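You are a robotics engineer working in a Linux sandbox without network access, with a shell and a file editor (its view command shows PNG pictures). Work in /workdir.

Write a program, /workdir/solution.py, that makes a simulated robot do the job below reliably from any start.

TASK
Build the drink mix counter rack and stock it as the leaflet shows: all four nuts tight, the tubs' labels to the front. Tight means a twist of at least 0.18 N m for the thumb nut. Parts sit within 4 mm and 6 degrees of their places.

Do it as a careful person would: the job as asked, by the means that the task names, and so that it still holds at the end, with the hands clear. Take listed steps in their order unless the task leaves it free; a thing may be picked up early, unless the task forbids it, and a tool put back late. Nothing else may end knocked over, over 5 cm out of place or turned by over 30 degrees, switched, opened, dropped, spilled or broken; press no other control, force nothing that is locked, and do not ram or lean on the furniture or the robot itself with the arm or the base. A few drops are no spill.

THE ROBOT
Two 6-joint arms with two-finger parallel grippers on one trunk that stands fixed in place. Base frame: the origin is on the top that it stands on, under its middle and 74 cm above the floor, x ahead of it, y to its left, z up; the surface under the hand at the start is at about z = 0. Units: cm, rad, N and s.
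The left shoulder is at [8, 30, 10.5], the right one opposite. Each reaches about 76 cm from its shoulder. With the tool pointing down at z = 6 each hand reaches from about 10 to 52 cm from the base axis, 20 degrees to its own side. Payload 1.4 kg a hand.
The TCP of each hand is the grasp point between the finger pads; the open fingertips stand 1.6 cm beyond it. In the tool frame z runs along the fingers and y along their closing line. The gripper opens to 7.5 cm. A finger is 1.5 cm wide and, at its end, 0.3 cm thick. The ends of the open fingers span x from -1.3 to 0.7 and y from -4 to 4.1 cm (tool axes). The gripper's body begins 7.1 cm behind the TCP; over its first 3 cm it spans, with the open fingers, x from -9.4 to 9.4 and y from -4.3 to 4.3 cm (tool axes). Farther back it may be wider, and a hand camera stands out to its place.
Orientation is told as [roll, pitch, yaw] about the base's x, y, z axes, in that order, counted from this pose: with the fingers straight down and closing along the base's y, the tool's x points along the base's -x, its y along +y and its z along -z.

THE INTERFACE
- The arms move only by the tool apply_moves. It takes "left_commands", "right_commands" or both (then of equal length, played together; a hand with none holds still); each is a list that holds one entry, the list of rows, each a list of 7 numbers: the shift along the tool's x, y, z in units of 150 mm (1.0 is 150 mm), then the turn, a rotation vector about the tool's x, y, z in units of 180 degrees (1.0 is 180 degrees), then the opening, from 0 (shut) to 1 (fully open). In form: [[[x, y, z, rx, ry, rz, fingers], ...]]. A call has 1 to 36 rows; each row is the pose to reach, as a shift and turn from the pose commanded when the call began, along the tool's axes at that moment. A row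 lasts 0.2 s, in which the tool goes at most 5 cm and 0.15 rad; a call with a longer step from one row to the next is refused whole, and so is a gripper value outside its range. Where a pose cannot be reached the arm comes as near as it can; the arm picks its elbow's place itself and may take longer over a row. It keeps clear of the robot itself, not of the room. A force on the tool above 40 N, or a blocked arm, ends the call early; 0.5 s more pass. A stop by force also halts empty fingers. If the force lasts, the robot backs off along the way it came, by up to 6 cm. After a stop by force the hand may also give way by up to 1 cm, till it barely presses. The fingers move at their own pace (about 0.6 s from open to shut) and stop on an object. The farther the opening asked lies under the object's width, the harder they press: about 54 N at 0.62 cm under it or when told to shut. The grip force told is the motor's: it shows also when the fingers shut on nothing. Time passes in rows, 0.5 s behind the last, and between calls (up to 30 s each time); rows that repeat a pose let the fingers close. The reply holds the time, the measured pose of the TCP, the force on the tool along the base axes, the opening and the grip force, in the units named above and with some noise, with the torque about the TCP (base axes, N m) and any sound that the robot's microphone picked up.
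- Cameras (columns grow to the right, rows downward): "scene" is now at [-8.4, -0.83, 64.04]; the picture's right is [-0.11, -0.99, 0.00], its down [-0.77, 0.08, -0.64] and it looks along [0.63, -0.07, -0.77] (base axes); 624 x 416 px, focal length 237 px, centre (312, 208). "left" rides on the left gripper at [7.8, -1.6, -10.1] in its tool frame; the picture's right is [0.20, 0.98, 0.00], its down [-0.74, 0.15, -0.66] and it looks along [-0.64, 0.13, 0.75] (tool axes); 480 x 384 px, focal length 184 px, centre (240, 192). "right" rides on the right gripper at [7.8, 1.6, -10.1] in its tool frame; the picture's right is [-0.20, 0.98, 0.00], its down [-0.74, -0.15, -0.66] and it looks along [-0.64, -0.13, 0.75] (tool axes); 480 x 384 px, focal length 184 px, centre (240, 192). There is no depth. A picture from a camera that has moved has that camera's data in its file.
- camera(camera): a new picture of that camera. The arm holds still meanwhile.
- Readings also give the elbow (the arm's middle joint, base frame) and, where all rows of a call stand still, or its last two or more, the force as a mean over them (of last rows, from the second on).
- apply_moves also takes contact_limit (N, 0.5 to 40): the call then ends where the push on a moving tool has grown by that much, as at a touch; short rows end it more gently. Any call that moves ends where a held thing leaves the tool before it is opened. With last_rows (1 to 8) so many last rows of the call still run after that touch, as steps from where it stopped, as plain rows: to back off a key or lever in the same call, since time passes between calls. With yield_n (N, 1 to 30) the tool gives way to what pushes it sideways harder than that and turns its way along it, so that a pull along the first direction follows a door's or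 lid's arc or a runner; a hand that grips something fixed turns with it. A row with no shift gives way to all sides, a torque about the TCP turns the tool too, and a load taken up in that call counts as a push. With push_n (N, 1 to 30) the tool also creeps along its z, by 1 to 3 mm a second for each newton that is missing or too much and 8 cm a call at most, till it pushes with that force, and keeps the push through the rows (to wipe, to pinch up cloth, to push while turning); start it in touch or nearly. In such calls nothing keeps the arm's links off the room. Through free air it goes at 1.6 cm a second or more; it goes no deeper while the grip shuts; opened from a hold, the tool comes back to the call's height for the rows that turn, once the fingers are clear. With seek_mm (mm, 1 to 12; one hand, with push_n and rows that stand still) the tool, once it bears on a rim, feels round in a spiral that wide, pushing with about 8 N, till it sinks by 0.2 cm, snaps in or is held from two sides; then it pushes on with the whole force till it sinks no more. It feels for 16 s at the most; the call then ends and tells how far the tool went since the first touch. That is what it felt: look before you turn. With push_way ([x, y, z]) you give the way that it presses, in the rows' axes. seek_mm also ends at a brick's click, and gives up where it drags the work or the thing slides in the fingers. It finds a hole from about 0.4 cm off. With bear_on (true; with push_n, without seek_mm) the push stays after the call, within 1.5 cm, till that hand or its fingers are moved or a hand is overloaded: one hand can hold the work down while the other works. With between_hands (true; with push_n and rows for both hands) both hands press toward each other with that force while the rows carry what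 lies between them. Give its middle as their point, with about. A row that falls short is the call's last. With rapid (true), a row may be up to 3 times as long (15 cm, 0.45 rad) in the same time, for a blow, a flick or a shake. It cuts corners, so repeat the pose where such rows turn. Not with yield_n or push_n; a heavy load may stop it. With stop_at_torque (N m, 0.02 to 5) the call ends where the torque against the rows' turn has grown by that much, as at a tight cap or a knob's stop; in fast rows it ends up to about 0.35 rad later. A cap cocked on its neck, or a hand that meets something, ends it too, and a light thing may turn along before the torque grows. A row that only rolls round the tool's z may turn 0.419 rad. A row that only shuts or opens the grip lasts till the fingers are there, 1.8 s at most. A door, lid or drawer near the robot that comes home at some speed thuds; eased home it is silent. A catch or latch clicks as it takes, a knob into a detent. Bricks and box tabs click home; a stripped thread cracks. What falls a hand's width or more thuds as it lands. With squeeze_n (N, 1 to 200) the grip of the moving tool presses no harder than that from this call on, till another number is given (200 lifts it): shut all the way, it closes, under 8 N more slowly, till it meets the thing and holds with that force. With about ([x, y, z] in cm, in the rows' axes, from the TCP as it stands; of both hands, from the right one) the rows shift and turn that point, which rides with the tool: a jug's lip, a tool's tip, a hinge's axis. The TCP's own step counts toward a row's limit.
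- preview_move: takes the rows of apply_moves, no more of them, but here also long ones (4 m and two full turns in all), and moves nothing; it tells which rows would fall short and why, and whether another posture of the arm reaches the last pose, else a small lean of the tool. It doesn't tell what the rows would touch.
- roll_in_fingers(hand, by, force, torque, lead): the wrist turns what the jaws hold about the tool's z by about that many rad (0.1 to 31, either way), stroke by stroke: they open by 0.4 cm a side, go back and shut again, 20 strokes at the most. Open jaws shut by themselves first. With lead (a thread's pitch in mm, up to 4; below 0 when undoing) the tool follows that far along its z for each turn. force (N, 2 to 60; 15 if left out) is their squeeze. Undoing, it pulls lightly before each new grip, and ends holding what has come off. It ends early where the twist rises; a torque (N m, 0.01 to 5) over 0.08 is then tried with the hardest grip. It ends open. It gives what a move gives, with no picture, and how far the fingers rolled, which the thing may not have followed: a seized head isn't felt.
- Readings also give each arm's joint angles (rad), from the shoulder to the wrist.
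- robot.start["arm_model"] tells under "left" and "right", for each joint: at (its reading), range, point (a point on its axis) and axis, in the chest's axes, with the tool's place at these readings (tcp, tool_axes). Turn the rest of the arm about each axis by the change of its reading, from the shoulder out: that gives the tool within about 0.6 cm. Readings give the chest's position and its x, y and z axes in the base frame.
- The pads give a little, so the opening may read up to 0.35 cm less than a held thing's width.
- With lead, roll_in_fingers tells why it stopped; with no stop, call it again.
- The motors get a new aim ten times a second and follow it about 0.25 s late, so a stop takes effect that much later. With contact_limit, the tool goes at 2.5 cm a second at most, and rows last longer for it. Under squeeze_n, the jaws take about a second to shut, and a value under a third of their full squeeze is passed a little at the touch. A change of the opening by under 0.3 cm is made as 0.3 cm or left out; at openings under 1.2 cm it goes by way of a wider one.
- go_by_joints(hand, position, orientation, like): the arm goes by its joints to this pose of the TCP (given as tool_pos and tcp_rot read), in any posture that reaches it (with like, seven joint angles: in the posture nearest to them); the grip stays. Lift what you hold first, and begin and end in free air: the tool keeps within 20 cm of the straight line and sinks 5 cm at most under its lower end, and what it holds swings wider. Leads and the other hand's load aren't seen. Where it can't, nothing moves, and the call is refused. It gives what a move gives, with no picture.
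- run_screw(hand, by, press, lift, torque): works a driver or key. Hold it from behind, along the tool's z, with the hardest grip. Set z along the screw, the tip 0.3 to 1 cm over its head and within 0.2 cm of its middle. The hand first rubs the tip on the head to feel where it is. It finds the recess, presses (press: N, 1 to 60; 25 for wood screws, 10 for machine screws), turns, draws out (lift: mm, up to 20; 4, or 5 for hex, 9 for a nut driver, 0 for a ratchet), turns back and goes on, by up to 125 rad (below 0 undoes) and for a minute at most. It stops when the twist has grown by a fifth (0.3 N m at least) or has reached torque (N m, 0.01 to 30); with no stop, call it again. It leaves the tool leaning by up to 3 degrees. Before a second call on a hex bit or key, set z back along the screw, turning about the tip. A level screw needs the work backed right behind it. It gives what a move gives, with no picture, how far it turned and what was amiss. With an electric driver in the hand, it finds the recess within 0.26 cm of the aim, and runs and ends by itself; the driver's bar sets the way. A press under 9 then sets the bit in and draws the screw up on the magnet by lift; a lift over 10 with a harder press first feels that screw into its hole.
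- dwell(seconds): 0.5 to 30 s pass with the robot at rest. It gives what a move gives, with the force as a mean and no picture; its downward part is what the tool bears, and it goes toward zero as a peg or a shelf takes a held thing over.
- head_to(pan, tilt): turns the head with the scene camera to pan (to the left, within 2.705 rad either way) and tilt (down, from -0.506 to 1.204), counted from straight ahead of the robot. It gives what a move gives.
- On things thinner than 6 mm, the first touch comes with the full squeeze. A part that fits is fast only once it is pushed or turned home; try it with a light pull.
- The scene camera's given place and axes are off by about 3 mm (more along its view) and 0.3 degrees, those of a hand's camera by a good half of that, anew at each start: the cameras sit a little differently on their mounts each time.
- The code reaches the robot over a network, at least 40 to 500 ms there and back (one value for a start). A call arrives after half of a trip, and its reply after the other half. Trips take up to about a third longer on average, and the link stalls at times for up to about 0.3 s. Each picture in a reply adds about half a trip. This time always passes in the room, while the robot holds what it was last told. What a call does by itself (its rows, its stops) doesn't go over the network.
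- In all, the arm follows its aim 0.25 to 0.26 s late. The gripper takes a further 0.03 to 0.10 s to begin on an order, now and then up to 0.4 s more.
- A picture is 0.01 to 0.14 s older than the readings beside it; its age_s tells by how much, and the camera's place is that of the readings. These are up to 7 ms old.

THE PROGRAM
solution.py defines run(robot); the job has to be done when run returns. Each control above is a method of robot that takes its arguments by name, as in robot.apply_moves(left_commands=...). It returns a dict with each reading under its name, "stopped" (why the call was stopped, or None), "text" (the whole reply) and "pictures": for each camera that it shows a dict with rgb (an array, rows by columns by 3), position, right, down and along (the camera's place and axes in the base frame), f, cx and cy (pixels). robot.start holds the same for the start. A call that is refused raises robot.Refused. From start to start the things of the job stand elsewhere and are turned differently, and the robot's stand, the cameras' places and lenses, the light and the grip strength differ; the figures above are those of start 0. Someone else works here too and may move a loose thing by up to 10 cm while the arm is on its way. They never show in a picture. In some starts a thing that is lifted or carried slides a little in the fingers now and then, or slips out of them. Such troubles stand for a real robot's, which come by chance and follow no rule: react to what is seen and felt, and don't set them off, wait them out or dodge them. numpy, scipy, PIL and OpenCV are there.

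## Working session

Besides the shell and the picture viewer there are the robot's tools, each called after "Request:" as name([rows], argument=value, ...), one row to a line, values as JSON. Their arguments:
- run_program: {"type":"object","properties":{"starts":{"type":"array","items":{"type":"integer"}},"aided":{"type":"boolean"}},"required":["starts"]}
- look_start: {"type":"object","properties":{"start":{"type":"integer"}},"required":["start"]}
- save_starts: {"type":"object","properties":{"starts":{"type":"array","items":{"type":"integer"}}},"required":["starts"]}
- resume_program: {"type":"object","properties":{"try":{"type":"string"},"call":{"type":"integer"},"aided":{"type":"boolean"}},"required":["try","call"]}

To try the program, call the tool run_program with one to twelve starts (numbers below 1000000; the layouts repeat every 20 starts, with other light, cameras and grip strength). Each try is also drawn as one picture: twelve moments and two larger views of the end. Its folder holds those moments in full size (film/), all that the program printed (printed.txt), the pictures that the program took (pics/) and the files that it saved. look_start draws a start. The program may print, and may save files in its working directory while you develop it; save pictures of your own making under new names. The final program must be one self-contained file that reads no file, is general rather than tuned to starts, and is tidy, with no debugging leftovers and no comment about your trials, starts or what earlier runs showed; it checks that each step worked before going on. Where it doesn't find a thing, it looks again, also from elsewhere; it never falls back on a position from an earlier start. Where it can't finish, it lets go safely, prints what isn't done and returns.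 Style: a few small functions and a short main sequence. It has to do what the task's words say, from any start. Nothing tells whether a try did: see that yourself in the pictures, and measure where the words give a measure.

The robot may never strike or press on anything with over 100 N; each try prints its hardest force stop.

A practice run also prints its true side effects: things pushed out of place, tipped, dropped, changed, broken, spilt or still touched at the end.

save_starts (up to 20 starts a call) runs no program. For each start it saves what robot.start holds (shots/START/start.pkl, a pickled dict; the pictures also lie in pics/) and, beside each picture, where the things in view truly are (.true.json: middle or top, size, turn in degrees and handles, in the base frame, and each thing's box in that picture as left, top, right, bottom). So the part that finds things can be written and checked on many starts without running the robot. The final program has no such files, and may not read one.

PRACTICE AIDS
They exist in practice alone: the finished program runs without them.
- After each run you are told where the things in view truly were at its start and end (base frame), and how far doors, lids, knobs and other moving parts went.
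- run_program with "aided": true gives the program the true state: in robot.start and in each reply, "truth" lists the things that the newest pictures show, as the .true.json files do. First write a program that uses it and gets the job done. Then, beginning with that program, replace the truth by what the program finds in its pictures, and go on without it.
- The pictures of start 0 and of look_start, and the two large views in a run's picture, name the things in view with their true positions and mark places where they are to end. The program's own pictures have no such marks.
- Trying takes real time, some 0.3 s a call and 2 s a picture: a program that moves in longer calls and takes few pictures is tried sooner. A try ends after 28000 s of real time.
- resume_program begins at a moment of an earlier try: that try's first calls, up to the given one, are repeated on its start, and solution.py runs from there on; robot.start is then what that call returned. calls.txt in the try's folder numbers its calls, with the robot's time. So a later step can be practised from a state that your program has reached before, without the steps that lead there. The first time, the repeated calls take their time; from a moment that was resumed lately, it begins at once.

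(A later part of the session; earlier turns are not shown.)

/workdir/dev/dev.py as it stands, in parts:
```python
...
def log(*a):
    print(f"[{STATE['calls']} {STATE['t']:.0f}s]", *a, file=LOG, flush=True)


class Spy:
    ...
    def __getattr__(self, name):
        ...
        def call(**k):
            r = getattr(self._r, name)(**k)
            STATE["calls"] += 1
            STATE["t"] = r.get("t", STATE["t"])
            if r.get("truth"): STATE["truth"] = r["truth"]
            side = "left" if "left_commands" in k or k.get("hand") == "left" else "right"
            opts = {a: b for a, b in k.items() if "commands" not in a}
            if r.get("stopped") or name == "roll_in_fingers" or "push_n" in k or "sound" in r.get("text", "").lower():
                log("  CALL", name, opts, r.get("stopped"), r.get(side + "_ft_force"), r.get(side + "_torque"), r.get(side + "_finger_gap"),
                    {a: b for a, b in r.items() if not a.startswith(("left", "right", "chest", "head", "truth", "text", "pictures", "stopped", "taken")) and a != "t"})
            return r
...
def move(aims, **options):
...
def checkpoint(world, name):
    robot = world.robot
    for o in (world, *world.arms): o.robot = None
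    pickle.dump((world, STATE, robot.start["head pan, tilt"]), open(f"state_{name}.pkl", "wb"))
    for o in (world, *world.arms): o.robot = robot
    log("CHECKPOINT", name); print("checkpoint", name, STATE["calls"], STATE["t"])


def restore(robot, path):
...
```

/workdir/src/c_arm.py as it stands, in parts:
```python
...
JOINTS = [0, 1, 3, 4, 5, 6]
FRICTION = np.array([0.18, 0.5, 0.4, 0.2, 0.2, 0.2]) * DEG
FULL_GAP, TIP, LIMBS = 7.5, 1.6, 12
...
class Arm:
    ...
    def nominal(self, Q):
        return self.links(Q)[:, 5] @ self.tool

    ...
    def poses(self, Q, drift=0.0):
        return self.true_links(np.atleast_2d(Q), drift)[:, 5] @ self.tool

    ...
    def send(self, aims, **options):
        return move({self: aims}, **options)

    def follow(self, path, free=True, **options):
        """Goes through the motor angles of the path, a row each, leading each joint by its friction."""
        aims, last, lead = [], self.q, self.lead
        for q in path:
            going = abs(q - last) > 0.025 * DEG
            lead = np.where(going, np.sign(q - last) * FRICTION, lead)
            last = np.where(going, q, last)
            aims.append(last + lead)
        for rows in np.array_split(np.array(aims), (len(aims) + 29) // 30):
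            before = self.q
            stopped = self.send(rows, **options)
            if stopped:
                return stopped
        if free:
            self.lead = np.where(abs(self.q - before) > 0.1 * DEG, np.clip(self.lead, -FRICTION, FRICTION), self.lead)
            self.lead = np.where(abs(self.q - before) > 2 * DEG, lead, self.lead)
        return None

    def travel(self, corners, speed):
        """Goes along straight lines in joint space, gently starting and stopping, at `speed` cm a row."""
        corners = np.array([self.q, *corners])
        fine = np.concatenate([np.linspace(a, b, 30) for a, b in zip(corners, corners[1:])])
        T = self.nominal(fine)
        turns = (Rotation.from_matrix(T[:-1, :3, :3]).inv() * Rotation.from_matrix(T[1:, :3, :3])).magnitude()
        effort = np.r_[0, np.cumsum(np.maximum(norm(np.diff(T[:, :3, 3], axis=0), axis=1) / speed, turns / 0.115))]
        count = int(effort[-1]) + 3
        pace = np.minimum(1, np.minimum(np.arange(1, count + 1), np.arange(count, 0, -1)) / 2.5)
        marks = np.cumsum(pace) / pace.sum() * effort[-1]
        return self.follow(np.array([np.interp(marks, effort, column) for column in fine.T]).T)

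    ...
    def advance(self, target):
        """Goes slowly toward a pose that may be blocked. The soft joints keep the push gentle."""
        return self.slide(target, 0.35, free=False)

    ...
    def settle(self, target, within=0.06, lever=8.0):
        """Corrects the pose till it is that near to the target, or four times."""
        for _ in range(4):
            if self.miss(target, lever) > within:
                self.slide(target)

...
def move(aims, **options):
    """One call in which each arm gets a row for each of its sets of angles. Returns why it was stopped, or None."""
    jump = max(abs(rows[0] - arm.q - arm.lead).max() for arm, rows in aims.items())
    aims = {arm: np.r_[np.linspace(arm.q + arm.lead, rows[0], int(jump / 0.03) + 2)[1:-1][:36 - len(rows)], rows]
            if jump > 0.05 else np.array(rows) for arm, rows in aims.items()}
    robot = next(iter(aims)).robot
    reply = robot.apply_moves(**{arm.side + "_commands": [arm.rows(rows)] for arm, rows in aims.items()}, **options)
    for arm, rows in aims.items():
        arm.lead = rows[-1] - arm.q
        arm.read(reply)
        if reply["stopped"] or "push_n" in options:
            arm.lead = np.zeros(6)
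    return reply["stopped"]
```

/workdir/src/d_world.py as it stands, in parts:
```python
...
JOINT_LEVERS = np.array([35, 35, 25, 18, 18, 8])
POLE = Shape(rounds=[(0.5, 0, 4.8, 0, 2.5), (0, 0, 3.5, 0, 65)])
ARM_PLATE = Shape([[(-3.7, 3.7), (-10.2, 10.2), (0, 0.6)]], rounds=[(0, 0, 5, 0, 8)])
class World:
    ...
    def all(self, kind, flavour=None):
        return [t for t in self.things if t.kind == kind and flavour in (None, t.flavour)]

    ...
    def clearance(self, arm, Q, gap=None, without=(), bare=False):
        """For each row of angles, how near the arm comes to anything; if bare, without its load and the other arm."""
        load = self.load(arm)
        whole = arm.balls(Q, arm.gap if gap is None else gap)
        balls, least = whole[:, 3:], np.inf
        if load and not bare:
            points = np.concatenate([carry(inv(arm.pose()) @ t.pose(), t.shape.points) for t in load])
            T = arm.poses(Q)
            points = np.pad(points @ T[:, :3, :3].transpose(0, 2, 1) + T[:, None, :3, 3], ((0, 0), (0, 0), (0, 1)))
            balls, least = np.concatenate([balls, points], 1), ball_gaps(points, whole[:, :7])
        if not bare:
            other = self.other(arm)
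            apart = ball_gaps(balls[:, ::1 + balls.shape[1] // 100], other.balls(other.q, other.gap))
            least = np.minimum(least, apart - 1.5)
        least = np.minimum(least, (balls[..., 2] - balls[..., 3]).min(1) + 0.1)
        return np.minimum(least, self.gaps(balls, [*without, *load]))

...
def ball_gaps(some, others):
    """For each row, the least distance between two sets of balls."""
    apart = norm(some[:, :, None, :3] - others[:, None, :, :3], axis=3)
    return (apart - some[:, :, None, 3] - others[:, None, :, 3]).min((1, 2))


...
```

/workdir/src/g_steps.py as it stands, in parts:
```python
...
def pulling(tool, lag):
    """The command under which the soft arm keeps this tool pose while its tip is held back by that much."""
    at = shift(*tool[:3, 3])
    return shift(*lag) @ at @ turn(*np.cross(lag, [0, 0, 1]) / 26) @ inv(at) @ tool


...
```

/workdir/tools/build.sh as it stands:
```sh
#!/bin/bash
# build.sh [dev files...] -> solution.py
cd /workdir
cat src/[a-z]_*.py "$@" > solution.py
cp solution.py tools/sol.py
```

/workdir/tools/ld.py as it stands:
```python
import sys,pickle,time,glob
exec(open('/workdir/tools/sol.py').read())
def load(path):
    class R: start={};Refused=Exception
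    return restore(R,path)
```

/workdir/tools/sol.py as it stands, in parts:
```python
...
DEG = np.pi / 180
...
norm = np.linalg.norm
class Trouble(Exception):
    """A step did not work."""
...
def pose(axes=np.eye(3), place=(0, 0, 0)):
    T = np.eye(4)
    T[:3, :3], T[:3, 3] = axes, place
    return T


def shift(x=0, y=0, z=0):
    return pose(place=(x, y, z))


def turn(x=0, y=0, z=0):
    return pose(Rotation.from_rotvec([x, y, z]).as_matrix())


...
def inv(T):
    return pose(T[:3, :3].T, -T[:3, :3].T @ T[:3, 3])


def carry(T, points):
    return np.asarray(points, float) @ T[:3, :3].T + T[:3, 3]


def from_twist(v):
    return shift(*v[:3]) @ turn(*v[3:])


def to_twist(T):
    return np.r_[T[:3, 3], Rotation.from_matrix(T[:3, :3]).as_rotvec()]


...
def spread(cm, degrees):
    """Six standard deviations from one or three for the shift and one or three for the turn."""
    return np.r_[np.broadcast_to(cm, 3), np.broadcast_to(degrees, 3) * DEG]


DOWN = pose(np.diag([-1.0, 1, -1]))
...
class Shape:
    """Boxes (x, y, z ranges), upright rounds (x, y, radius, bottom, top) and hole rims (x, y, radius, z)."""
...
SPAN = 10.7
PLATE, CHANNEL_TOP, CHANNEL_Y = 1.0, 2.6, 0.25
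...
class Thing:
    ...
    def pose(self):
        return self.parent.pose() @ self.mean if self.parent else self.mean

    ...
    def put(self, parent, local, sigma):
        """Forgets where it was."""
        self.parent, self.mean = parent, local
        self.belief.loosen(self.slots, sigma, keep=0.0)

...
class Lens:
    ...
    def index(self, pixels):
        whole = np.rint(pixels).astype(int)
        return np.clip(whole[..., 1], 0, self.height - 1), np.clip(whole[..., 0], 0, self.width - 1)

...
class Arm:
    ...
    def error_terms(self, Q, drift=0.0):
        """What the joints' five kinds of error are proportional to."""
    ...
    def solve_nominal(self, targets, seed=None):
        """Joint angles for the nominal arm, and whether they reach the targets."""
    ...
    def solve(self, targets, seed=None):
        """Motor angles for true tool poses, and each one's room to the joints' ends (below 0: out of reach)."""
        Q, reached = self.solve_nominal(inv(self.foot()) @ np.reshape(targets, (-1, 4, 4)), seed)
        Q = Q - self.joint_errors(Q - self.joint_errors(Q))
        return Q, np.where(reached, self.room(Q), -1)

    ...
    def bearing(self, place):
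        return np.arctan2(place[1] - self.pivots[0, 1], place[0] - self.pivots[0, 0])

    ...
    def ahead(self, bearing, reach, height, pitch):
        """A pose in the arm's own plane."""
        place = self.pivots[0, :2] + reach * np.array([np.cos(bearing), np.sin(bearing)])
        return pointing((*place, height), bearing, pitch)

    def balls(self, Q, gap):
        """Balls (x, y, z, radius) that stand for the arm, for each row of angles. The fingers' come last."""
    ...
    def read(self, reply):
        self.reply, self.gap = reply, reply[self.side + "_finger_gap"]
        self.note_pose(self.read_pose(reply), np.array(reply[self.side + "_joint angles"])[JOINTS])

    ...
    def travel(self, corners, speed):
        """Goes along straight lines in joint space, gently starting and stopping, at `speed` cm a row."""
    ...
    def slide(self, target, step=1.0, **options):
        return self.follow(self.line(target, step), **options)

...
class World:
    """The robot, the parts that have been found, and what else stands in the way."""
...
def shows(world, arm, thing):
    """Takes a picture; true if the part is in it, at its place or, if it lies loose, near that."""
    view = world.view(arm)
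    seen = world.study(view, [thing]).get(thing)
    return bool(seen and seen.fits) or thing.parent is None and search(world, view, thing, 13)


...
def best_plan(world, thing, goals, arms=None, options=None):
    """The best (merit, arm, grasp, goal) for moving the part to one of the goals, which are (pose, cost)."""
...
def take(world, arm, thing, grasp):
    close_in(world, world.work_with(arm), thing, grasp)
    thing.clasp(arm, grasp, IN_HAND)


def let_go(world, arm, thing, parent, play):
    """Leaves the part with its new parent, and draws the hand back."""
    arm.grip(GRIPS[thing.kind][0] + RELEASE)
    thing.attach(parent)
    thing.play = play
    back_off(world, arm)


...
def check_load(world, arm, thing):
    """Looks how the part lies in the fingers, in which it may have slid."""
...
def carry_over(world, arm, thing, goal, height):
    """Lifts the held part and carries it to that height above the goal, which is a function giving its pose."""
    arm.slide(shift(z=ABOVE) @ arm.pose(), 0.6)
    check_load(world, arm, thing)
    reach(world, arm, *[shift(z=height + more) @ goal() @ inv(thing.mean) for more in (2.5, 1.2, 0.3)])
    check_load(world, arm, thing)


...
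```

Request:
resume_program(try="016_start105", call=73, aided=true)

```text
start 105: the program ran to its end; ended at 206 s after 4 calls; force stops 0; side effects: none; picture: runs/017_start105/film.png
truly, at the start (base frame, cm): counter rack base middle [26.1, -13.4, 1.3], turned 97.0 degrees; side frame middle [36.5, 14.3, 10.7], turned -85.0 degrees; side frame middle [36.9, 9.1, 10.7], turned -85.0 degrees; header sign middle [36.1, 19.4, 4.6], turned 5.0 degrees; small shelf middle [26.4, -32.5, 0.9], turned 1.0 degrees; orange drink mix tub middle [43.7, -1.8, 3.1], turned -79.0 degrees; orange drink mix tub middle [42.7, -24.3, 3.1], turned -23.0 degrees; orange drink mix tub middle [44.7, -31.4, 3.1], turned -101.0 degrees; small shelf middle [22.6, -41.7, 0.9], turned 6.0 degrees; lemon drink mix tub middle [41.8, -9.1, 3.1], turned -132.0 degrees; lemon drink mix tub middle [45.1, -16.6, 3.1], turned -89.0 degrees; lemon drink mix tub middle [50.6, -40.8, 3.1], turned -65.0 degrees; thumb nut middle [15.6, 22.3, 0.8], turned -78.0 degrees; thumb nut middle [11.1, 10.6, 0.8], turned -70.0 degrees; thumb nut middle [7.0, 4.9, 0.8], turned -92.0 degrees; thumb nut middle [8.9, -0.6, 0.8], turned -66.0 degrees
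truly, at the end (base frame, cm): counter rack base middle [26.1, -13.4, 1.3], turned 97.0 degrees; side frame middle [36.5, 14.3, 10.7], turned -85.0 degrees; side frame middle [36.9, 9.1, 10.7], turned -85.0 degrees; header sign middle [36.1, 19.4, 4.6], turned 5.0 degrees; small shelf middle [26.4, -32.5, 0.9], turned 1.0 degrees; orange drink mix tub middle [43.7, -1.8, 3.1], turned -79.0 degrees; orange drink mix tub middle [42.7, -24.3, 3.1], turned -23.0 degrees; orange drink mix tub middle [44.7, -31.4, 3.1], turned -101.0 degrees; small shelf middle [22.6, -41.7, 0.9], turned 6.0 degrees; lemon drink mix tub middle [39.3, 31.5, 3.1], turned -132.0 degrees; lemon drink mix tub middle [45.1, -16.6, 3.1], turned -89.0 degrees; thumb nut middle [15.6, 22.3, 0.8], turned -78.0 degrees; thumb nut middle [11.1, 10.6, 0.8], turned -70.0 degrees; thumb nut middle [7.0, 4.9, 0.8], turned -92.0 degrees; thumb nut middle [8.9, -0.6, 0.8], turned -66.0 degrees; orange spray bottle middle [8.9, 53.2, 5.9], turned -86.0 degrees
[2.33] [2.33 2.66 2.8 ]
t: 204.3
left_tool_pos: [-0.32, 72.63, 31.07]
left_tcp_rot: [0.03, -1.032, 1.693]
left_ft_force: [-0.6, -0.1, -0.8]
left_torque: [0.06, 0.01, -0.01]
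left_finger_gap: 5.0
left_grip_force: 0.1
left_joint angles: [-1.712, -0.01, 0.0, 1.401, 0.719, 1.585, -0.01]
left_elbow: [5.8, 31.69, 36.91]
right_tool_pos: [7.1, 0.96, 6.92]
right_tcp_rot: [0.021, -0.042, 1.288]
right_ft_force: [0.2, 0.3, 1.2]
right_torque: [-0.03, -0.02, 0.0]
right_finger_gap: 3.7
right_grip_force: 0.1
right_joint angles: [1.499, 0.284, 0.0, 1.716, 1.096, 1.559, 0.211]
right_elbow: [6.71, -20.6, 35.8]
right hand out of reach, approached as far as the arm can: row 1 (row 1: the arm would meet the robot's body; short by 1.4 cm 
right hand would fall short: row 4 (row 4: the arm would meet the robot's body; short by 1.6 cm and 0.0 rad; no clear posture reaches the last pose from here) ['stopped', 'text', 'right hand would fall short', 'truth', 'pictures']
[7.13, 0.46, 9.08] t: 205.1
left_tool_pos: [-0.33, 72.63, 31.07]
left_tcp_rot: [0.03, -1.032, 1.693]
left_ft_force: [0.7, -3.1, -1.2]
left_torque: [0.06, 0.03, -0.02]
left_finger_gap: 5.0
left_grip_force: 0.0
left_joint
t: 206.2
left_tool_pos: [-0.32, 72.63, 31.08]
left_tcp_rot: [0.031, -1.031, 1.693]
left_ft_force: [0.7, -1.9, -1.5]
left_torque: [0.0, 0.03, -0.05]
left_finger_gap: 5.0
left_grip_force: 0.0
left_joint angles: [-1.712, -0.01, 0.0, 1.401, 0.719, 1.585, -0.01]
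left_elbow: [5.8, 31.69, 36.91]
right_tool_pos: [20.19, -9.69, 11.84]
right_tcp_rot: [0.0, 0.0, 0.799]
right_ft_force: [1.5, 1.8, -0.2]
right_torque: [0.02, -0.02, -0.04]
right_finger_gap: 3.7
right_grip_force: 0.0
right_joint angles: [0.937, 0.073, 0.0, 1.777, 1.293, 1.571, 0.138]
right_elbow: [8.29, -26.8, 36.8]
chest position: [-0.01, -0.0, 10.5]
chest axes: [[1.0, 0.0, 0.0], [0.0, 1.0, 0.0], [0.0, 0.0, 1.0]]
head pan, tilt: [-0.396, 1
```

```bash
cd /workdir; cat > dev/x4.py <<'EOF'
def run(robot):
    w = World(Spy(robot)); out = []
    for a in w.arms:
        a.slide(a.ahead(a.bearing(a.pose()[:3, 3]), 24, 22, 32 * DEG), 3)
        a.travel(a.solve([a.ahead(a.sign * 110 * DEG, 24, 24, 36 * DEG)])[0], 3.8)
    for r, z, p in ((20, 18, 20), (30, 14, 0), (40, 18, 25), (52, 20, 35), (35, 30, 60)):
        q0 = {a: a.solve([a.ahead(a.sign * 130 * DEG, r, z, p * DEG)])[0][0] for a in w.arms}
        for a in w.arms: a.travel([q0[a]], 3.8)
        for d, n in ((2, 3), (-2, 3), (2, 3), (2.2, 1), (2.3, 1), (-1.5, 1), (-1.7, 1)):
            move({a: np.linspace(a.q + a.lead, q0[a] + d * DEG, n + 1)[1:] for a in w.arms})
            out += [(a.side, r, d, a.q.copy(), a.lead.copy(), a.error_terms(a.q[None])[0, 1]) for a in w.arms]
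    pickle.dump(out, open('fr.pkl', 'wb'))
EOF
tools/build.sh dev/dev.py dev/x4.py
cat > tools/t11.py <<'EOF'
exec(open('/workdir/tools/ld.py').read())
w=load('/workdir/runs/016_start105/state_fail.pkl'); a=w.right
a.mean*=0
b=a.balls(a.q,a.gap)[0]; d=np.hypot(b[:,0],b[:,1])-b[:,3]
print(b[np.argsort(d)[:6]],np.sort(d)[:6])
EOF
python3 tools/t11.py
```

```text
[[ 4.79  2.11 15.63  1.7 ]
 [ 4.7   2.01 13.62  1.3 ]
 [ 4.73  1.95 12.12  1.2 ]
 [ 8.12 -0.29 33.16  4.  ]
 [ 4.79  1.7  10.31  0.95]
 [ 4.89  1.52  8.8   0.7 ]] [3.53 3.81 3.92 4.13 4.14 4.42]
```

Request:
run_program(starts=[105,112,117], aided=true)

```text
start 105: the program ran to its end; ended at 73 s after 49 calls; force stops 0; side effects: none; picture: runs/018_start105/film.png
truly, at the start (base frame, cm): counter rack base middle [26.1, -13.4, 1.3], turned 97.0 degrees; side frame middle [36.5, 14.3, 10.7], turned -85.0 degrees; side frame middle [36.9, 9.1, 10.7], turned -85.0 degrees; header sign middle [36.1, 19.4, 4.6], turned 5.0 degrees; small shelf middle [26.4, -32.5, 0.9], turned 1.0 degrees; orange drink mix tub middle [43.7, -1.8, 3.1], turned -79.0 degrees; orange drink mix tub middle [42.7, -24.3, 3.1], turned -23.0 degrees; orange drink mix tub middle [44.7, -31.4, 3.1], turned -101.0 degrees; small shelf middle [22.6, -41.7, 0.9], turned 6.0 degrees; lemon drink mix tub middle [41.8, -9.1, 3.1], turned -132.0 degrees; lemon drink mix tub middle [45.1, -16.6, 3.1], turned -89.0 degrees; lemon drink mix tub middle [50.6, -40.8, 3.1], turned -65.0 degrees; thumb nut middle [15.6, 22.3, 0.8], turned -78.0 degrees; thumb nut middle [11.1, 10.6, 0.8], turned -70.0 degrees; thumb nut middle [7.0, 4.9, 0.8], turned -92.0 degrees; thumb nut middle [8.9, -0.6, 0.8], turned -66.0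 degrees
truly, at the end (base frame, cm): counter rack base middle [26.1, -13.4, 1.3], turned 97.0 degrees; side frame middle [36.5, 14.3, 10.7], turned -85.0 degrees; side frame middle [36.9, 9.1, 10.7], turned -85.0 degrees; header sign middle [36.1, 19.4, 4.6], turned 5.0 degrees; small shelf middle [26.4, -32.5, 0.9], turned 1.0 degrees; orange drink mix tub middle [43.7, -1.8, 3.1], turned -79.0 degrees; orange drink mix tub middle [42.7, -24.3, 3.1], turned -23.0 degrees; orange drink mix tub middle [44.7, -31.4, 3.1], turned -101.0 degrees; small shelf middle [22.6, -41.7, 0.9], turned 6.0 degrees; lemon drink mix tub middle [41.8, -9.1, 3.1], turned -132.0 degrees; lemon drink mix tub middle [45.1, -16.6, 3.1], turned -89.0 degrees; lemon drink mix tub middle [50.6, -40.8, 3.1], turned -65.0 degrees; thumb nut middle [15.6, 22.3, 0.8], turned -78.0 degrees; thumb nut middle [11.1, 10.6, 0.8], turned -70.0 degrees; thumb nut middle [7.0, 4.9, 0.8], turned -92.0 degrees; thumb nut middle [8.9, -0.6, 0.8], turned -66.0 degrees

start 112: the program ran to its end; ended at 74 s after 49 calls; force stops 0; side effects: none; picture: runs/018_start112/film.png
truly, at the start (base frame, cm): counter rack base middle [25.2, -8.6, 1.3], turned -156.0 degrees; side frame middle [43.0, 21.0, 10.7], turned -89.0 degrees; side frame middle [43.2, 15.8, 10.7], turned -89.0 degrees; header sign middle [42.9, 26.2, 4.6], turned 1.0 degrees; small shelf middle [32.2, -28.1, 0.9], turned -3.0 degrees; orange drink mix tub middle [47.8, 5.6, 3.1], turned -67.0 degrees; orange drink mix tub middle [47.1, -18.8, 3.1], turned -51.0 degrees; orange drink mix tub middle [50.0, -26.4, 3.1], turned -106.0 degrees; small shelf middle [26.7, -38.9, 0.9], turned 8.0 degrees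; lemon drink mix tub middle [49.2, -2.4, 3.1], turned 81.0 degrees; lemon drink mix tub middle [47.0, -11.1, 3.1], turned -100.0 degrees; lemon drink mix tub middle [53.0, -34.0, 3.1], turned -54.0 degrees; thumb nut middle [17.2, 19.9, 0.8], turned -120.0 degrees; thumb nut middle [23.6, 20.0, 0.8], turned -75.0 degrees; thumb nut middle [34.7, 9.1, 0.8], turned -92.0 degrees; thumb nut middle [17.9, 9.1, 0.8], turned -64.0 degrees
truly, at the end (base frame, cm): counter rack base middle [25.2, -8.6, 1.3], turned -156.0 degrees; side frame middle [43.0, 21.0, 10.7], turned -89.0 degrees; side frame middle [43.2, 15.8, 10.7], turned -89.0 degrees; header sign middle [42.9, 26.2, 4.6], turned 1.0 degrees; small shelf middle [32.2, -28.1, 0.9], turned -3.0 degrees; orange drink mix tub middle [47.8, 5.6, 3.1], turned -67.0 degrees; orange drink mix tub middle [47.1, -18.8, 3.1], turned -51.0 degrees; orange drink mix tub middle [50.0, -26.4, 3.1], turned -106.0 degrees; small shelf middle [26.7, -38.9, 0.9], turned 8.0 degrees; lemon drink mix tub middle [49.2, -2.4, 3.1], turned 81.0 degrees; lemon drink mix tub middle [47.0, -11.1, 3.1], turned -100.0 degrees; lemon drink mix tub middle [53.0, -34.0, 3.1], turned -54.0 degrees; thumb nut middle [17.2, 19.9, 0.8], turned -120.0 degrees; thumb nut middle [23.6, 20.0, 0.8], turned -75.0 degrees; thumb nut middle [34.7, 9.1, 0.8], turned -92.0 degrees; thumb nut middle [17.9, 9.1, 0.8], turned -64.0 degrees

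start 117: the program ran to its end; ended at 75 s after 49 calls; force stops 0; side effects: none; picture: runs/018_start117/film.png
truly, at the start (base frame, cm): counter rack base middle [29.8, -18.6, 1.3], turned -86.0 degrees; side frame middle [41.3, 7.7, 10.7], turned -101.0 degrees; side frame middle [40.3, 2.6, 10.7], turned -101.0 degrees; header sign middle [42.3, 12.8, 4.6], turned -11.0 degrees; small shelf middle [26.6, -39.3, 0.9], turned 1.0 degrees; orange drink mix tub middle [46.4, -6.4, 3.1], turned -62.0 degrees; orange drink mix tub middle [49.4, -29.2, 3.1], turned -41.0 degrees; orange drink mix tub middle [44.0, -39.6, 3.1], turned -90.0 degrees; small shelf middle [32.7, -49.7, 0.9], turned -3.0 degrees; lemon drink mix tub middle [48.0, -14.0, 3.1], turned -130.0 degrees; lemon drink mix tub middle [46.2, -21.5, 3.1], turned -65.0 degrees; lemon drink mix tub middle [52.7, -49.7, 3.1], turned 10.0 degrees; thumb nut middle [15.4, 14.5, 0.8], turned -80.0 degrees; thumb nut middle [23.1, 9.0, 0.8], turned -121.0 degrees; thumb nut middle [16.2, -9.3, 0.8], turned -96.0 degrees; thumb nut middle [22.8, 0.3, 0.8], turned -17.0 degrees
truly, at the end (base frame, cm): counter rack base middle [29.8, -18.6, 1.3], turned -86.0 degrees; side frame middle [41.3, 7.7, 10.7], turned -101.0 degrees; side frame middle [40.3, 2.6, 10.7], turned -101.0 degrees; header sign middle [42.3, 12.8, 4.6], turned -11.0 degrees; small shelf middle [26.6, -39.3, 0.9], turned 1.0 degrees; orange drink mix tub middle [46.4, -6.4, 3.1], turned -62.0 degrees; orange drink mix tub middle [49.4, -29.2, 3.1], turned -41.0 degrees; orange drink mix tub middle [44.0, -39.6, 3.1], turned -90.0 degrees; small shelf middle [32.7, -49.7, 0.9], turned -3.0 degrees;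 lemon drink mix tub middle [48.0, -14.0, 3.1], turned -130.0 degrees; lemon drink mix tub middle [46.2, -21.5, 3.1], turned -65.0 degrees; lemon drink mix tub middle [52.7, -49.7, 3.1], turned 10.0 degrees; thumb nut middle [15.4, 14.5, 0.8], turned -80.0 degrees; thumb nut middle [23.1, 9.0, 0.8], turned -121.0 degrees; thumb nut middle [16.2, -9.3, 0.8], turned -96.0 degrees; thumb nut middle [22.8, 0.3, 0.8], turned -17.0 degrees
```

```bash
cd /workdir; cat > tools/t12.py <<'EOF'
import pickle,numpy as np,glob
np.set_printoptions(precision=2,suppress=True,linewidth=170)
D=np.pi/180
for f in sorted(glob.glob('/workdir/runs/018_*/fr.pkl')):
    o=pickle.load(open(f,'rb'))
    for side in ('left','right'):
        W=[];TT=[]
        for r in (20,30,40,52,35):
            x=[e for e in o if e[0]==side and e[1]==r]
            L=np.array([e[4] for e in x])/D
            W.append((L[2]-L[1])/2);TT.append(abs(x[2][5]))
            if '105' in f and side=='left' and r in (30,52): print(r,L.T)
        W=np.array(W);TT=np.array(TT)
        print(f[-16:-7],side,'mean',W.mean(0),'j2',W[:,1],'j3',W[:,2],'j4',W[:,3])
print(TT.T[1:4])
EOF
python3 tools/t12.py
```

```text
30 [[ 0.26 -0.19  0.09  0.14 -0.01 -0.44 -0.29]
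 [ 0.73 -0.23  0.65  0.72  0.42 -0.3  -0.27]
 [ 0.04 -0.47  0.03 -0.06  0.04 -0.7  -0.38]
 [ 0.35  0.    0.67  0.76  0.32  0.21  0.04]
 [ 0.14 -0.76  0.04  0.26 -0.03 -0.75 -0.61]
 [ 0.26 -0.43 -0.02  0.15 -0.01 -0.62 -0.18]]
52 [[ 0.14 -0.26  0.05  0.21  0.2  -0.35 -0.31]
 [ 0.33 -0.04  0.18  0.23  0.61 -0.86 -0.76]
 [ 0.68 -0.57  0.47  0.29 -0.32  0.44  0.65]
 [ 0.03  0.22  0.11  0.13  0.67 -0.07 -0.12]
 [ 0.03 -0.67 -0.06  0.17  0.25 -0.78 -0.66]
 [ 0.18 -0.38  0.5   0.31  0.36 -0.12 -0.11]]
_start105 left mean [0.25 0.31 0.35 0.25 0.4  0.28] j2 [0.2  0.44 0.51 0.11 0.32] j3 [0.42 0.25 0.3  0.52 0.23] j4 [ 0.33  0.33  0.22 -0.06  0.44]
_start105 right mean [0.23 0.37 0.43 0.3  0.32 0.35] j2 [0.43 0.49 0.41 0.21 0.31] j3 [0.36 0.22 0.48 0.65 0.42] j4 [ 0.36  0.44  0.4  -0.22  0.51]
_start112 left mean [0.18 0.53 0.15 0.47 0.34 0.26] j2 [0.17 0.44 0.54 0.98 0.51] j3 [ 0.39  0.52  0.27 -0.42  0.01] j4 [0.28 0.19 0.59 0.58 0.73]
_start112 right mean [0.25 0.52 0.19 0.38 0.39 0.22] j2 [0.29 0.52 0.4  0.99 0.39] j3 [ 0.3   0.51  0.51 -0.52  0.16] j4 [0.4  0.12 0.24 0.7  0.44]
_start117 left mean [0.2  0.41 0.16 0.31 0.33 0.2 ] j2 [0.11 0.48 0.6  0.7  0.15] j3 [ 0.41  0.4   0.18 -0.74  0.56] j4 [0.22 0.12 0.24 0.66 0.29]
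_start117 right mean [0.27 0.51 0.28 0.37 0.33 0.28] j2 [0.32 0.72 0.5  0.65 0.38] j3 [0.41 0.05 0.45 0.17 0.33] j4 [0.3  0.37 0.25 0.47 0.46]
[[ 2.01  7.14  7.6  10.57  3.17]
 [ 4.99  4.69  5.16  5.    5.56]
 [ 0.18  0.26  0.3   0.51  0.94]]
```

```bash
cd /workdir; cat > dev/x4.py <<'EOF'
def run(robot):
    w = World(Spy(robot)); a = w.left
    a.slide(a.ahead(a.bearing(a.pose()[:3, 3]), 24, 22, 32 * DEG), 3)
    a.travel(a.solve([a.ahead(-20 * DEG, 24, 26, 40 * DEG)])[0], 3.8)
    robot.go_by_joints(hand='left', position=[28, 30, 16], orientation=[0, -0.3, 0])
    a.read(robot.dwell(seconds=0.5))
    C = pose(Rotation.from_euler('xyz', [0, -0.3, 0]).as_matrix(), [28, 30, 16]) @ DOWN
    a.lead = a.solve_nominal(C[None], a.q)[0][0] - a.q; print('lag after go_by_joints', a.lead / DEG)
    q0 = a.q + a.lead
    for j in (0, 1, 2, 3, 4):
        res = []; e = np.eye(6)[j] * DEG
        for d in [-2, *np.arange(0, 1.01, 0.08), *np.arange(0.9, -0.7, -0.1)]:
            move({a: [q0 + d * e]}); res.append((a.q - q0)[j] / DEG)
        print('j', j + 1, np.round(res, 2).tolist())
EOF
tools/build.sh dev/dev.py dev/x4.py
```

```text
(no output)
```

Request:
run_program(starts=[105], aided=true)

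```text
start 105: the program ran to its end; ended at 123 s after 154 calls; force stops 0; side effects: none; picture: runs/019_start105/film.png
truly, at the start (base frame, cm): counter rack base middle [26.1, -13.4, 1.3], turned 97.0 degrees; side frame middle [36.5, 14.3, 10.7], turned -85.0 degrees; side frame middle [36.9, 9.1, 10.7], turned -85.0 degrees; header sign middle [36.1, 19.4, 4.6], turned 5.0 degrees; small shelf middle [26.4, -32.5, 0.9], turned 1.0 degrees; orange drink mix tub middle [43.7, -1.8, 3.1], turned -79.0 degrees; orange drink mix tub middle [42.7, -24.3, 3.1], turned -23.0 degrees; orange drink mix tub middle [44.7, -31.4, 3.1], turned -101.0 degrees; small shelf middle [22.6, -41.7, 0.9], turned 6.0 degrees; lemon drink mix tub middle [41.8, -9.1, 3.1], turned -132.0 degrees; lemon drink mix tub middle [45.1, -16.6, 3.1], turned -89.0 degrees; lemon drink mix tub middle [50.6, -40.8, 3.1], turned -65.0 degrees; thumb nut middle [15.6, 22.3, 0.8], turned -78.0 degrees; thumb nut middle [11.1, 10.6, 0.8], turned -70.0 degrees; thumb nut middle [7.0, 4.9, 0.8], turned -92.0 degrees; thumb nut middle [8.9, -0.6, 0.8], turned -66.0 degrees
truly, at the end (base frame, cm): counter rack base middle [26.1, -13.4, 1.3], turned 97.0 degrees; side frame middle [36.5, 14.3, 10.7], turned -85.0 degrees; side frame middle [36.9, 9.1, 10.7], turned -85.0 degrees; header sign middle [36.1, 19.4, 4.6], turned 5.0 degrees; small shelf middle [26.4, -32.5, 0.9], turned 1.0 degrees; orange drink mix tub middle [43.7, -1.8, 3.1], turned -79.0 degrees; orange drink mix tub middle [42.7, -24.3, 3.1], turned -23.0 degrees; orange drink mix tub middle [44.7, -31.4, 3.1], turned -101.0 degrees; small shelf middle [22.6, -41.7, 0.9], turned 6.0 degrees;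 lemon drink mix tub middle [41.8, -9.1, 3.1], turned -132.0 degrees; lemon drink mix tub middle [45.1, -16.6, 3.1], turned -89.0 degrees; lemon drink mix tub middle [50.6, -40.8, 3.1], turned -65.0 degrees; thumb nut middle [15.6, 22.3, 0.8], turned -78.0 degrees; thumb nut middle [11.1, 10.6, 0.8], turned -70.0 degrees; thumb nut middle [7.0, 4.9, 0.8], turned -92.0 degrees; thumb nut middle [8.9, -0.6, 0.8], turned -66.0 degrees
lag after go_by_joints [-0.14  0.26  0.25  0.35  0.08  0.24]
j 1 [-2.14, -0.45, -0.52, -0.14, -0.17, 0.14, 0.17, 0.48, 0.48, 0.48, 0.81, 0.73, 0.81, 0.85, 0.85, 0.69, 0.69, 0.69, 0.69, 0.51, 0.43, 0.43, 0.43, 0.22, 0.14, 0.14, -0.19, -0.19, -0.25, -0.53]
j 2 [-1.53, -0.32, -0.34, -0.34, -0.34, -0.36, 0.36, 0.36, 0.36, 0.39, 0.39, 0.39, 0.48, 0.48, 0.48, 0.48, 0.6, 0.6, 0.6, 0.65, 0.65, 0.65, 0.33, 0.33, 0.33, 0.28, 0.3, -0.04, -0.04, -0.04]
j 3 [-1.32, -0.29, -0.29, 0.04, 0.06, 0.3, 0.34, 0.34, 0.46, 0.37, 0.41, 0.41, 0.65, 0.67, 0.67, 0.68, 0.68, 0.68, 0.64, 0.65, 0.58, 0.42, 0.42, 0.26, 0.25, 0.22, 0.12, -0.15, -0.17, -0.36]
j 4 [-1.32, -0.14, -0.14, 0.07, 0.07, 0.07, 0.09, 0.09, 0.52, 0.52, 0.73, 0.73, 0.93, 0.95, 0.95, 0.93, 0.98, 0.98, 0.97, 0.97, 0.83, 0.82, 0.82, 0.82, 0.82, 0.22, 0.22, 0.09, 0.09, 0.09]
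j 5 [-1.48, -0.34, -0.47, -0.47, -0.47, -0.02, -0.02, 0.17, 0.05, 0.05, 0.05, 0.36, 0.36, 0.36, 0.36, 0.35, 0.35, 0.35, 0.37, 0.36, 0.36, 0.39, 0.39, 0.39, 0.08, 0.09, 0.07, 0.02, -0.09, -0.09]
```

```bash
cd /workdir
python3 - <<'EOF'
p='src/c_arm.py'; s=open(p).read()
s=s.replace("FRICTION = np.array([0.18, 0.5, 0.4, 0.2, 0.2, 0.2]) * DEG","FRICTION = np.array([0.2, 0.45, 0.35, 0.25, 0.3, 0.25]) * DEG")
a=s.index('        for rows in np.array_split'); b=s.index('    def travel(')
s=s[:a]+'''        for rows in np.array_split(np.array(aims), (len(aims) + 29) // 30):
            stopped = self.send(rows, **options)
            if stopped:
                return stopped
        if free:
            self.lead = lead
        return None

'''+s[b:]
s=s.replace('''        if reply["stopped"] or "push_n" in options:
            arm.lead = np.zeros(6)
    return reply["stopped"]''','''        if reply["stopped"] or "push_n" in options or "out of reach" in reply["text"]:
            short |= abs(arm.lead).max() > 3 * DEG
            arm.lead = np.zeros(6)
    return reply["stopped"] or ("out of reach" if short and "out of reach" in reply["text"] else None)''')
s=s.replace("    robot = next(iter(aims)).robot\n","    robot, short = next(iter(aims)).robot, False\n")
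open(p,'w').write(s)

p='src/d_world.py'; s=open(p).read()
s=s.replace('''        balls, least = whole[:, 3:], np.inf
        if load and not bare:
            points = np.concatenate([carry(inv(arm.pose()) @ t.pose(), t.shape.points) for t in load])
            T = arm.poses(Q)
''','''        balls, T = whole[:, 3:], arm.poses(Q)
        as_read = balls[..., :2] + (arm.nominal(Q) - T)[:, None, :2, 3]
        least = (norm(as_read, axis=2) - balls[..., 3]).min(1) - TRUNK
        if load and not bare:
            points = np.concatenate([carry(inv(arm.pose()) @ t.pose(), t.shape.points) for t in load])
''')
s=s.replace("balls, least = np.concatenate([balls, points], 1), ball_gaps(points, whole[:, :7])","balls, least = np.concatenate([balls, points], 1), np.minimum(least, ball_gaps(points, whole[:, :7]))")
s=s.replace("POLE = Shape(","TRUNK = 4.2\nPOLE = Shape(")
open(p,'w').write(s)

p='src/g_steps.py'; s=open(p).read()
s=s.replace("return shift(*lag) @ at @ turn(","return shift(*lag) @ shift(z=0.2 * norm(lag)) @ at @ turn(")
open(p,'w').write(s)

p='dev/dev.py'; s=open(p).read()
s=s.replace('''if r.get("stopped") or name''','''if "out of reach" in r.get("text", "") or r.get("stopped") or name''')
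open(p,'w').write(s)
EOF
cat > src/h_build.py <<'EOF'


# ---------------------------------------------------------------- fitting the parts

def offset(thing, goal):
    """How the part lies against the goal, as a twist in the goal's axes."""
    return to_twist(inv(goal) @ thing.pose())


def seat(world, arm, thing, goal, depth):
    """Lowers the held part into a fit that deep. Where it lands on the rim, it is lifted and aimed anew."""
    aim = np.zeros(6)
    for _ in range(10):
        def tool(height):
            return goal() @ shift(z=height) @ from_twist(aim) @ inv(thing.mean)

        arm.slide(tool(depth + 0.9))
        check_load(world, arm, thing)
        arm.settle(tool(depth + 0.5), 0.15)
        log("   hover", offset(thing, goal()) / spread(1, 1))
        arm.advance(tool(depth - 1.0))
        check_load(world, arm, thing)
        off = offset(thing, goal())
        log("   down ", off / spread(1, 1))
        if off[2] < depth - 0.4:
            arm.advance(shift(z=-off[2] - 0.3) @ arm.pose())
            check_load(world, arm, thing)
            log("   in   ", offset(thing, goal()) / spread(1, 1))
            return
        aim -= 0.5 * off * [1, 1, 0, 0, 0, 1]
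        arm.advance(shift(z=0.7) @ arm.pose())
    raise Trouble(f"a {thing} does not go in")


IN_CHANNEL = spread((0.08, 0.1, 0.03), (0.15, 0.6, 0.4))


def fit_frame(world, side):
    base, local = world.all("base")[0], shift(side * SPAN, CHANNEL_Y, PLATE)
    frame = next(t for t in world.all("frame") if not t.placed)
    merit, arm, grasp, _ = best_plan(world, frame, [(base.pose() @ local, 0)])
    if merit == -np.inf:
        raise Trouble("neither hand can set a frame")
    take(world, arm, frame, grasp)
    carry_over(world, arm, frame, lambda: base.pose() @ local, CHANNEL_TOP - PLATE)
    seat(world, arm, frame, lambda: base.pose() @ local, CHANNEL_TOP - PLATE)
    let_go(world, arm, frame, base, IN_CHANNEL)
    frame.put(base, local, IN_CHANNEL)
    frame.placed = shows(world, arm, frame)
    log("   end  ", offset(frame, base.pose() @ local) / spread(1, 1), frame.placed)
EOF
cat > dev/x5.py <<'EOF'
def run(robot):
    w = restore(robot, '/workdir/runs/016_start100/state_base.pkl')
    try:
        for side in (1, -1):
            fit_frame(w, side); checkpoint(w, f'frame{side}')
    except Exception:
        traceback.print_exc(file=sys.stdout, limit=-3); checkpoint(w, 'fail')
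EOF
tools/build.sh dev/dev.py dev/x5.py
```

```text
(no output)
```

Request:
resume_program(try="016_start100", call=134, aided=true)

```text
start 100: the program ran to its end; ended at 365 s after 55 calls; force stops 0; side effects: none; picture: runs/020_start100/film.png
truly, at the start (base frame, cm): counter rack base middle [30.5, -19.2, 1.3], turned -87.0 degrees; side frame middle [42.7, 11.4, 10.7], turned -98.0 degrees; side frame middle [42.0, 6.2, 10.7], turned -98.0 degrees; header sign middle [43.4, 16.5, 4.6], turned -8.0 degrees; small shelf middle [33.6, -38.0, 0.9], turned 0.0 degrees; orange drink mix tub middle [45.5, -4.6, 3.1], turned -54.0 degrees; orange drink mix tub middle [49.0, -29.0, 3.1], turned -50.0 degrees; orange drink mix tub middle [50.5, -36.5, 3.1], turned -105.0 degrees; small shelf middle [31.1, -46.7, 0.9], turned 4.0 degrees; lemon drink mix tub middle [48.9, -13.2, 3.1], turned -133.0 degrees; lemon drink mix tub middle [49.7, -20.4, 3.1], turned -77.0 degrees; lemon drink mix tub middle [49.5, -49.1, 3.1], turned 76.0 degrees; thumb nut middle [17.5, 16.0, 0.8], turned -64.0 degrees; thumb nut middle [26.5, 8.9, 0.8], turned -77.0 degrees; thumb nut middle [18.0, 2.3, 0.8], turned -60.0 degrees; thumb nut middle [28.7, -2.2, 0.8], turned -77.0 degrees
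truly, at the end (base frame, cm): counter rack base middle [19.8, -1.9, 1.3], turned -92.0 degrees; side frame middle [42.7, 11.4, 10.7], turned -98.0 degrees; side frame middle [20.4, -12.6, 11.5], turned -92.0 degrees; header sign middle [43.4, 16.5, 4.6], turned -8.0 degrees; small shelf middle [33.6, -38.0, 0.9], turned 0.0 degrees; orange drink mix tub middle [45.5, -4.6, 3.1], turned -54.0 degrees; small shelf middle [31.1, -46.7, 0.9], turned 4.0 degrees; lemon drink mix tub middle [48.9, -13.2, 3.1], turned -133.0 degrees; lemon drink mix tub middle [49.7, -20.4, 3.1], turned -77.0 degrees; lemon drink mix tub middle [49.5, -49.1, 3.1], turned 76.0 degrees; thumb nut middle [17.5, 16.0, 0.8], turned -64.0 degrees; thumb nut middle [24.3, 25.8, 0.8], turned -78.0 degrees; frame holder middle [42.7, 11.4, 1.3], turned -98.0 degrees; green spray bottle middle [28.9, 48.2, 5.9], turned -90.0 degrees
checkpoint frame1 184 358.2
Traceback (most recent call last):
  File "solution.py", line 1803, in g
    r = f(*a, **k)
  File "solution.py", line 1163, in search
    for guess, score in colours.likely_poses(thing.kind, places) if len(places) else ():
                        ^^^^^^^^^^^^^^^^^^^^^^^^^^^^^^^^^^^^^^^^^^^^^^^^^^^^^^^^^^^^^^^
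  File "solution.py", line 1124, in likely_poses
    shape, tints = SHAPES[kind], {name: self.tint(name) for name, _, _ in PATCHES[kind]}
                                                                          ~~~~~~~^^^^^^
KeyError: 'frame'
checkpoint fail 189 364.4
```

```bash
cd /workdir; d=$(ls -d runs/* | tail -1); sed 's/ base\[.*//' $d/dev.txt | cut -c1-170
```

```text
[136 301s] close_in right frame@[41.93  6.43  0.92]
[139 305s]   o36 right d0.04,0.12 fit 790/790 frame:141:0.66 frame[-0.03  0.25 -0.09] y0 t0.3/0
[141 307s]   o37 right d0.10,0.19 fit 684/684 frame:147:0.61 frame[-0.03  0.25 -0.09] y0 t0.3/0
[149 317s] carry_over right frame@[41.93  6.42  0.91]
[151 319s]   o38 right d0.10,0.14 fit 552/552 frame:73:0.74 frame[-0.1   0.29 -0.17] y-0 t2.0/2
[153 324s]   o39 right d0.02,0.16 fit 1151/1151 frame:77:0.68 frame[-0.12  0.15 -0.1 ] y-1 t0.5/1
[153 324s] seat right frame@[ 19.66 -12.84   4.7 ]
[155 326s]   o40 right d0.04,0.14 fit 1113/1113 frame:77:0.62 frame[-0.06  0.22 -0.11] y-1 t0.4/1
[156 327s]    hover [ 0.03  0.1   2.15  0.2   0.02 -0.17]
[158 329s]   o41 right d0.03,0.11 fit 1080/1080 frame:52:0.63 frame[-0.08  0.15 -0.11] y-1 t1.3/1
[158 329s]    down  [-0.26  0.27  1.47  0.74  0.84 -0.29]
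[161 332s]   o42 right d0.01,0.16 fit 1117/1117 frame:77:0.56 frame[-0.08  0.24 -0.05] y-1 t0.4/1
[161 332s]    hover [ 0.19 -0.18  2.12 -0.18 -0.59  0.36]
[163 335s]   o43 right d0.05,0.19 fit 996/1112 tub:58:0.53 tub:58:0.53 frame:77:0.75 frame[-0.03  0.13 -0.08] y-0 t0.9/1
[163 335s]    down  [ 0.08 -0.09  1.39  0.03  0.67  0.09]
[166 338s]   o44 right d0.01,0.12 fit 1127/1127 frame:77:0.65 frame[-0.05  0.25 -0.08] y-1 t0.3/1
[168 341s]    hover [ 0.19 -0.1   2.11  0.08 -0.07  0.26]
[170 342s]   o45 right d0.03,0.13 fit 1115/1115 frame:78:0.72 frame[-0.12  0.18 -0.09] y-0 t0.8/2
[170 342s]    down  [ 0.07 -0.01  1.28  0.39  0.36  0.03]
[173 345s]   o46 right d0.04,0.13 fit 1120/1120 frame:78:0.60 frame[-0.03  0.21 -0.05] y-1 t0.3/2
[177 350s]    hover [ 0.17 -0.15  2.1  -0.05 -0.08  0.47]
[179 352s]   o47 right d0.03,0.11 fit 1113/1113 frame:79:0.70 frame[-0.05  0.21 -0.12] y-1 t0.3/2
[179 352s]    down  [ 0.01  0.12  1.15  0.19 -0.07 -0.32]
[181 354s]   o48 right d0.03,0.10 fit 904/1099 holder:195:0.54 frame:73:0.66 frame[-0.13  0.19 -0.18] y-1 t1.4/5
[181 354s]    in    [ 0.03  0.74  0.6   1.35 -0.19 -0.41]
[181 354s] let_go right frame@[ 20.52 -12.5    1.62] base@[19.77 -1.74  0.08]
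[184 358s]   o49 right d0.01,0.08 fit 1063/1216 frame:126:0.48 frame[-0.63  0.11 -0.77] y1 t0.3/5
[184 358s]    end   [0. 0. 0. 0. 0. 0.] False
[184 358s] CHECKPOINT frame1
[184 358s] close_in right frame@[ 19.78 -12.45   1.03]
[187 362s]   o50 right d0.02,0.09 fit 1196/1341 frame:145:0.42 frame[-0.64  0.11 -0.78] y1 t0.3/5
[187 362s] find_again frame@[ 19.78 -12.45   1.03]
[189 364s]   o51 right d0.03,0.14 fit 1272/1272  
[189 364s] search frame@[ 19.78 -12.45   1.03] 16
[189 364s] CHECKPOINT fail
```

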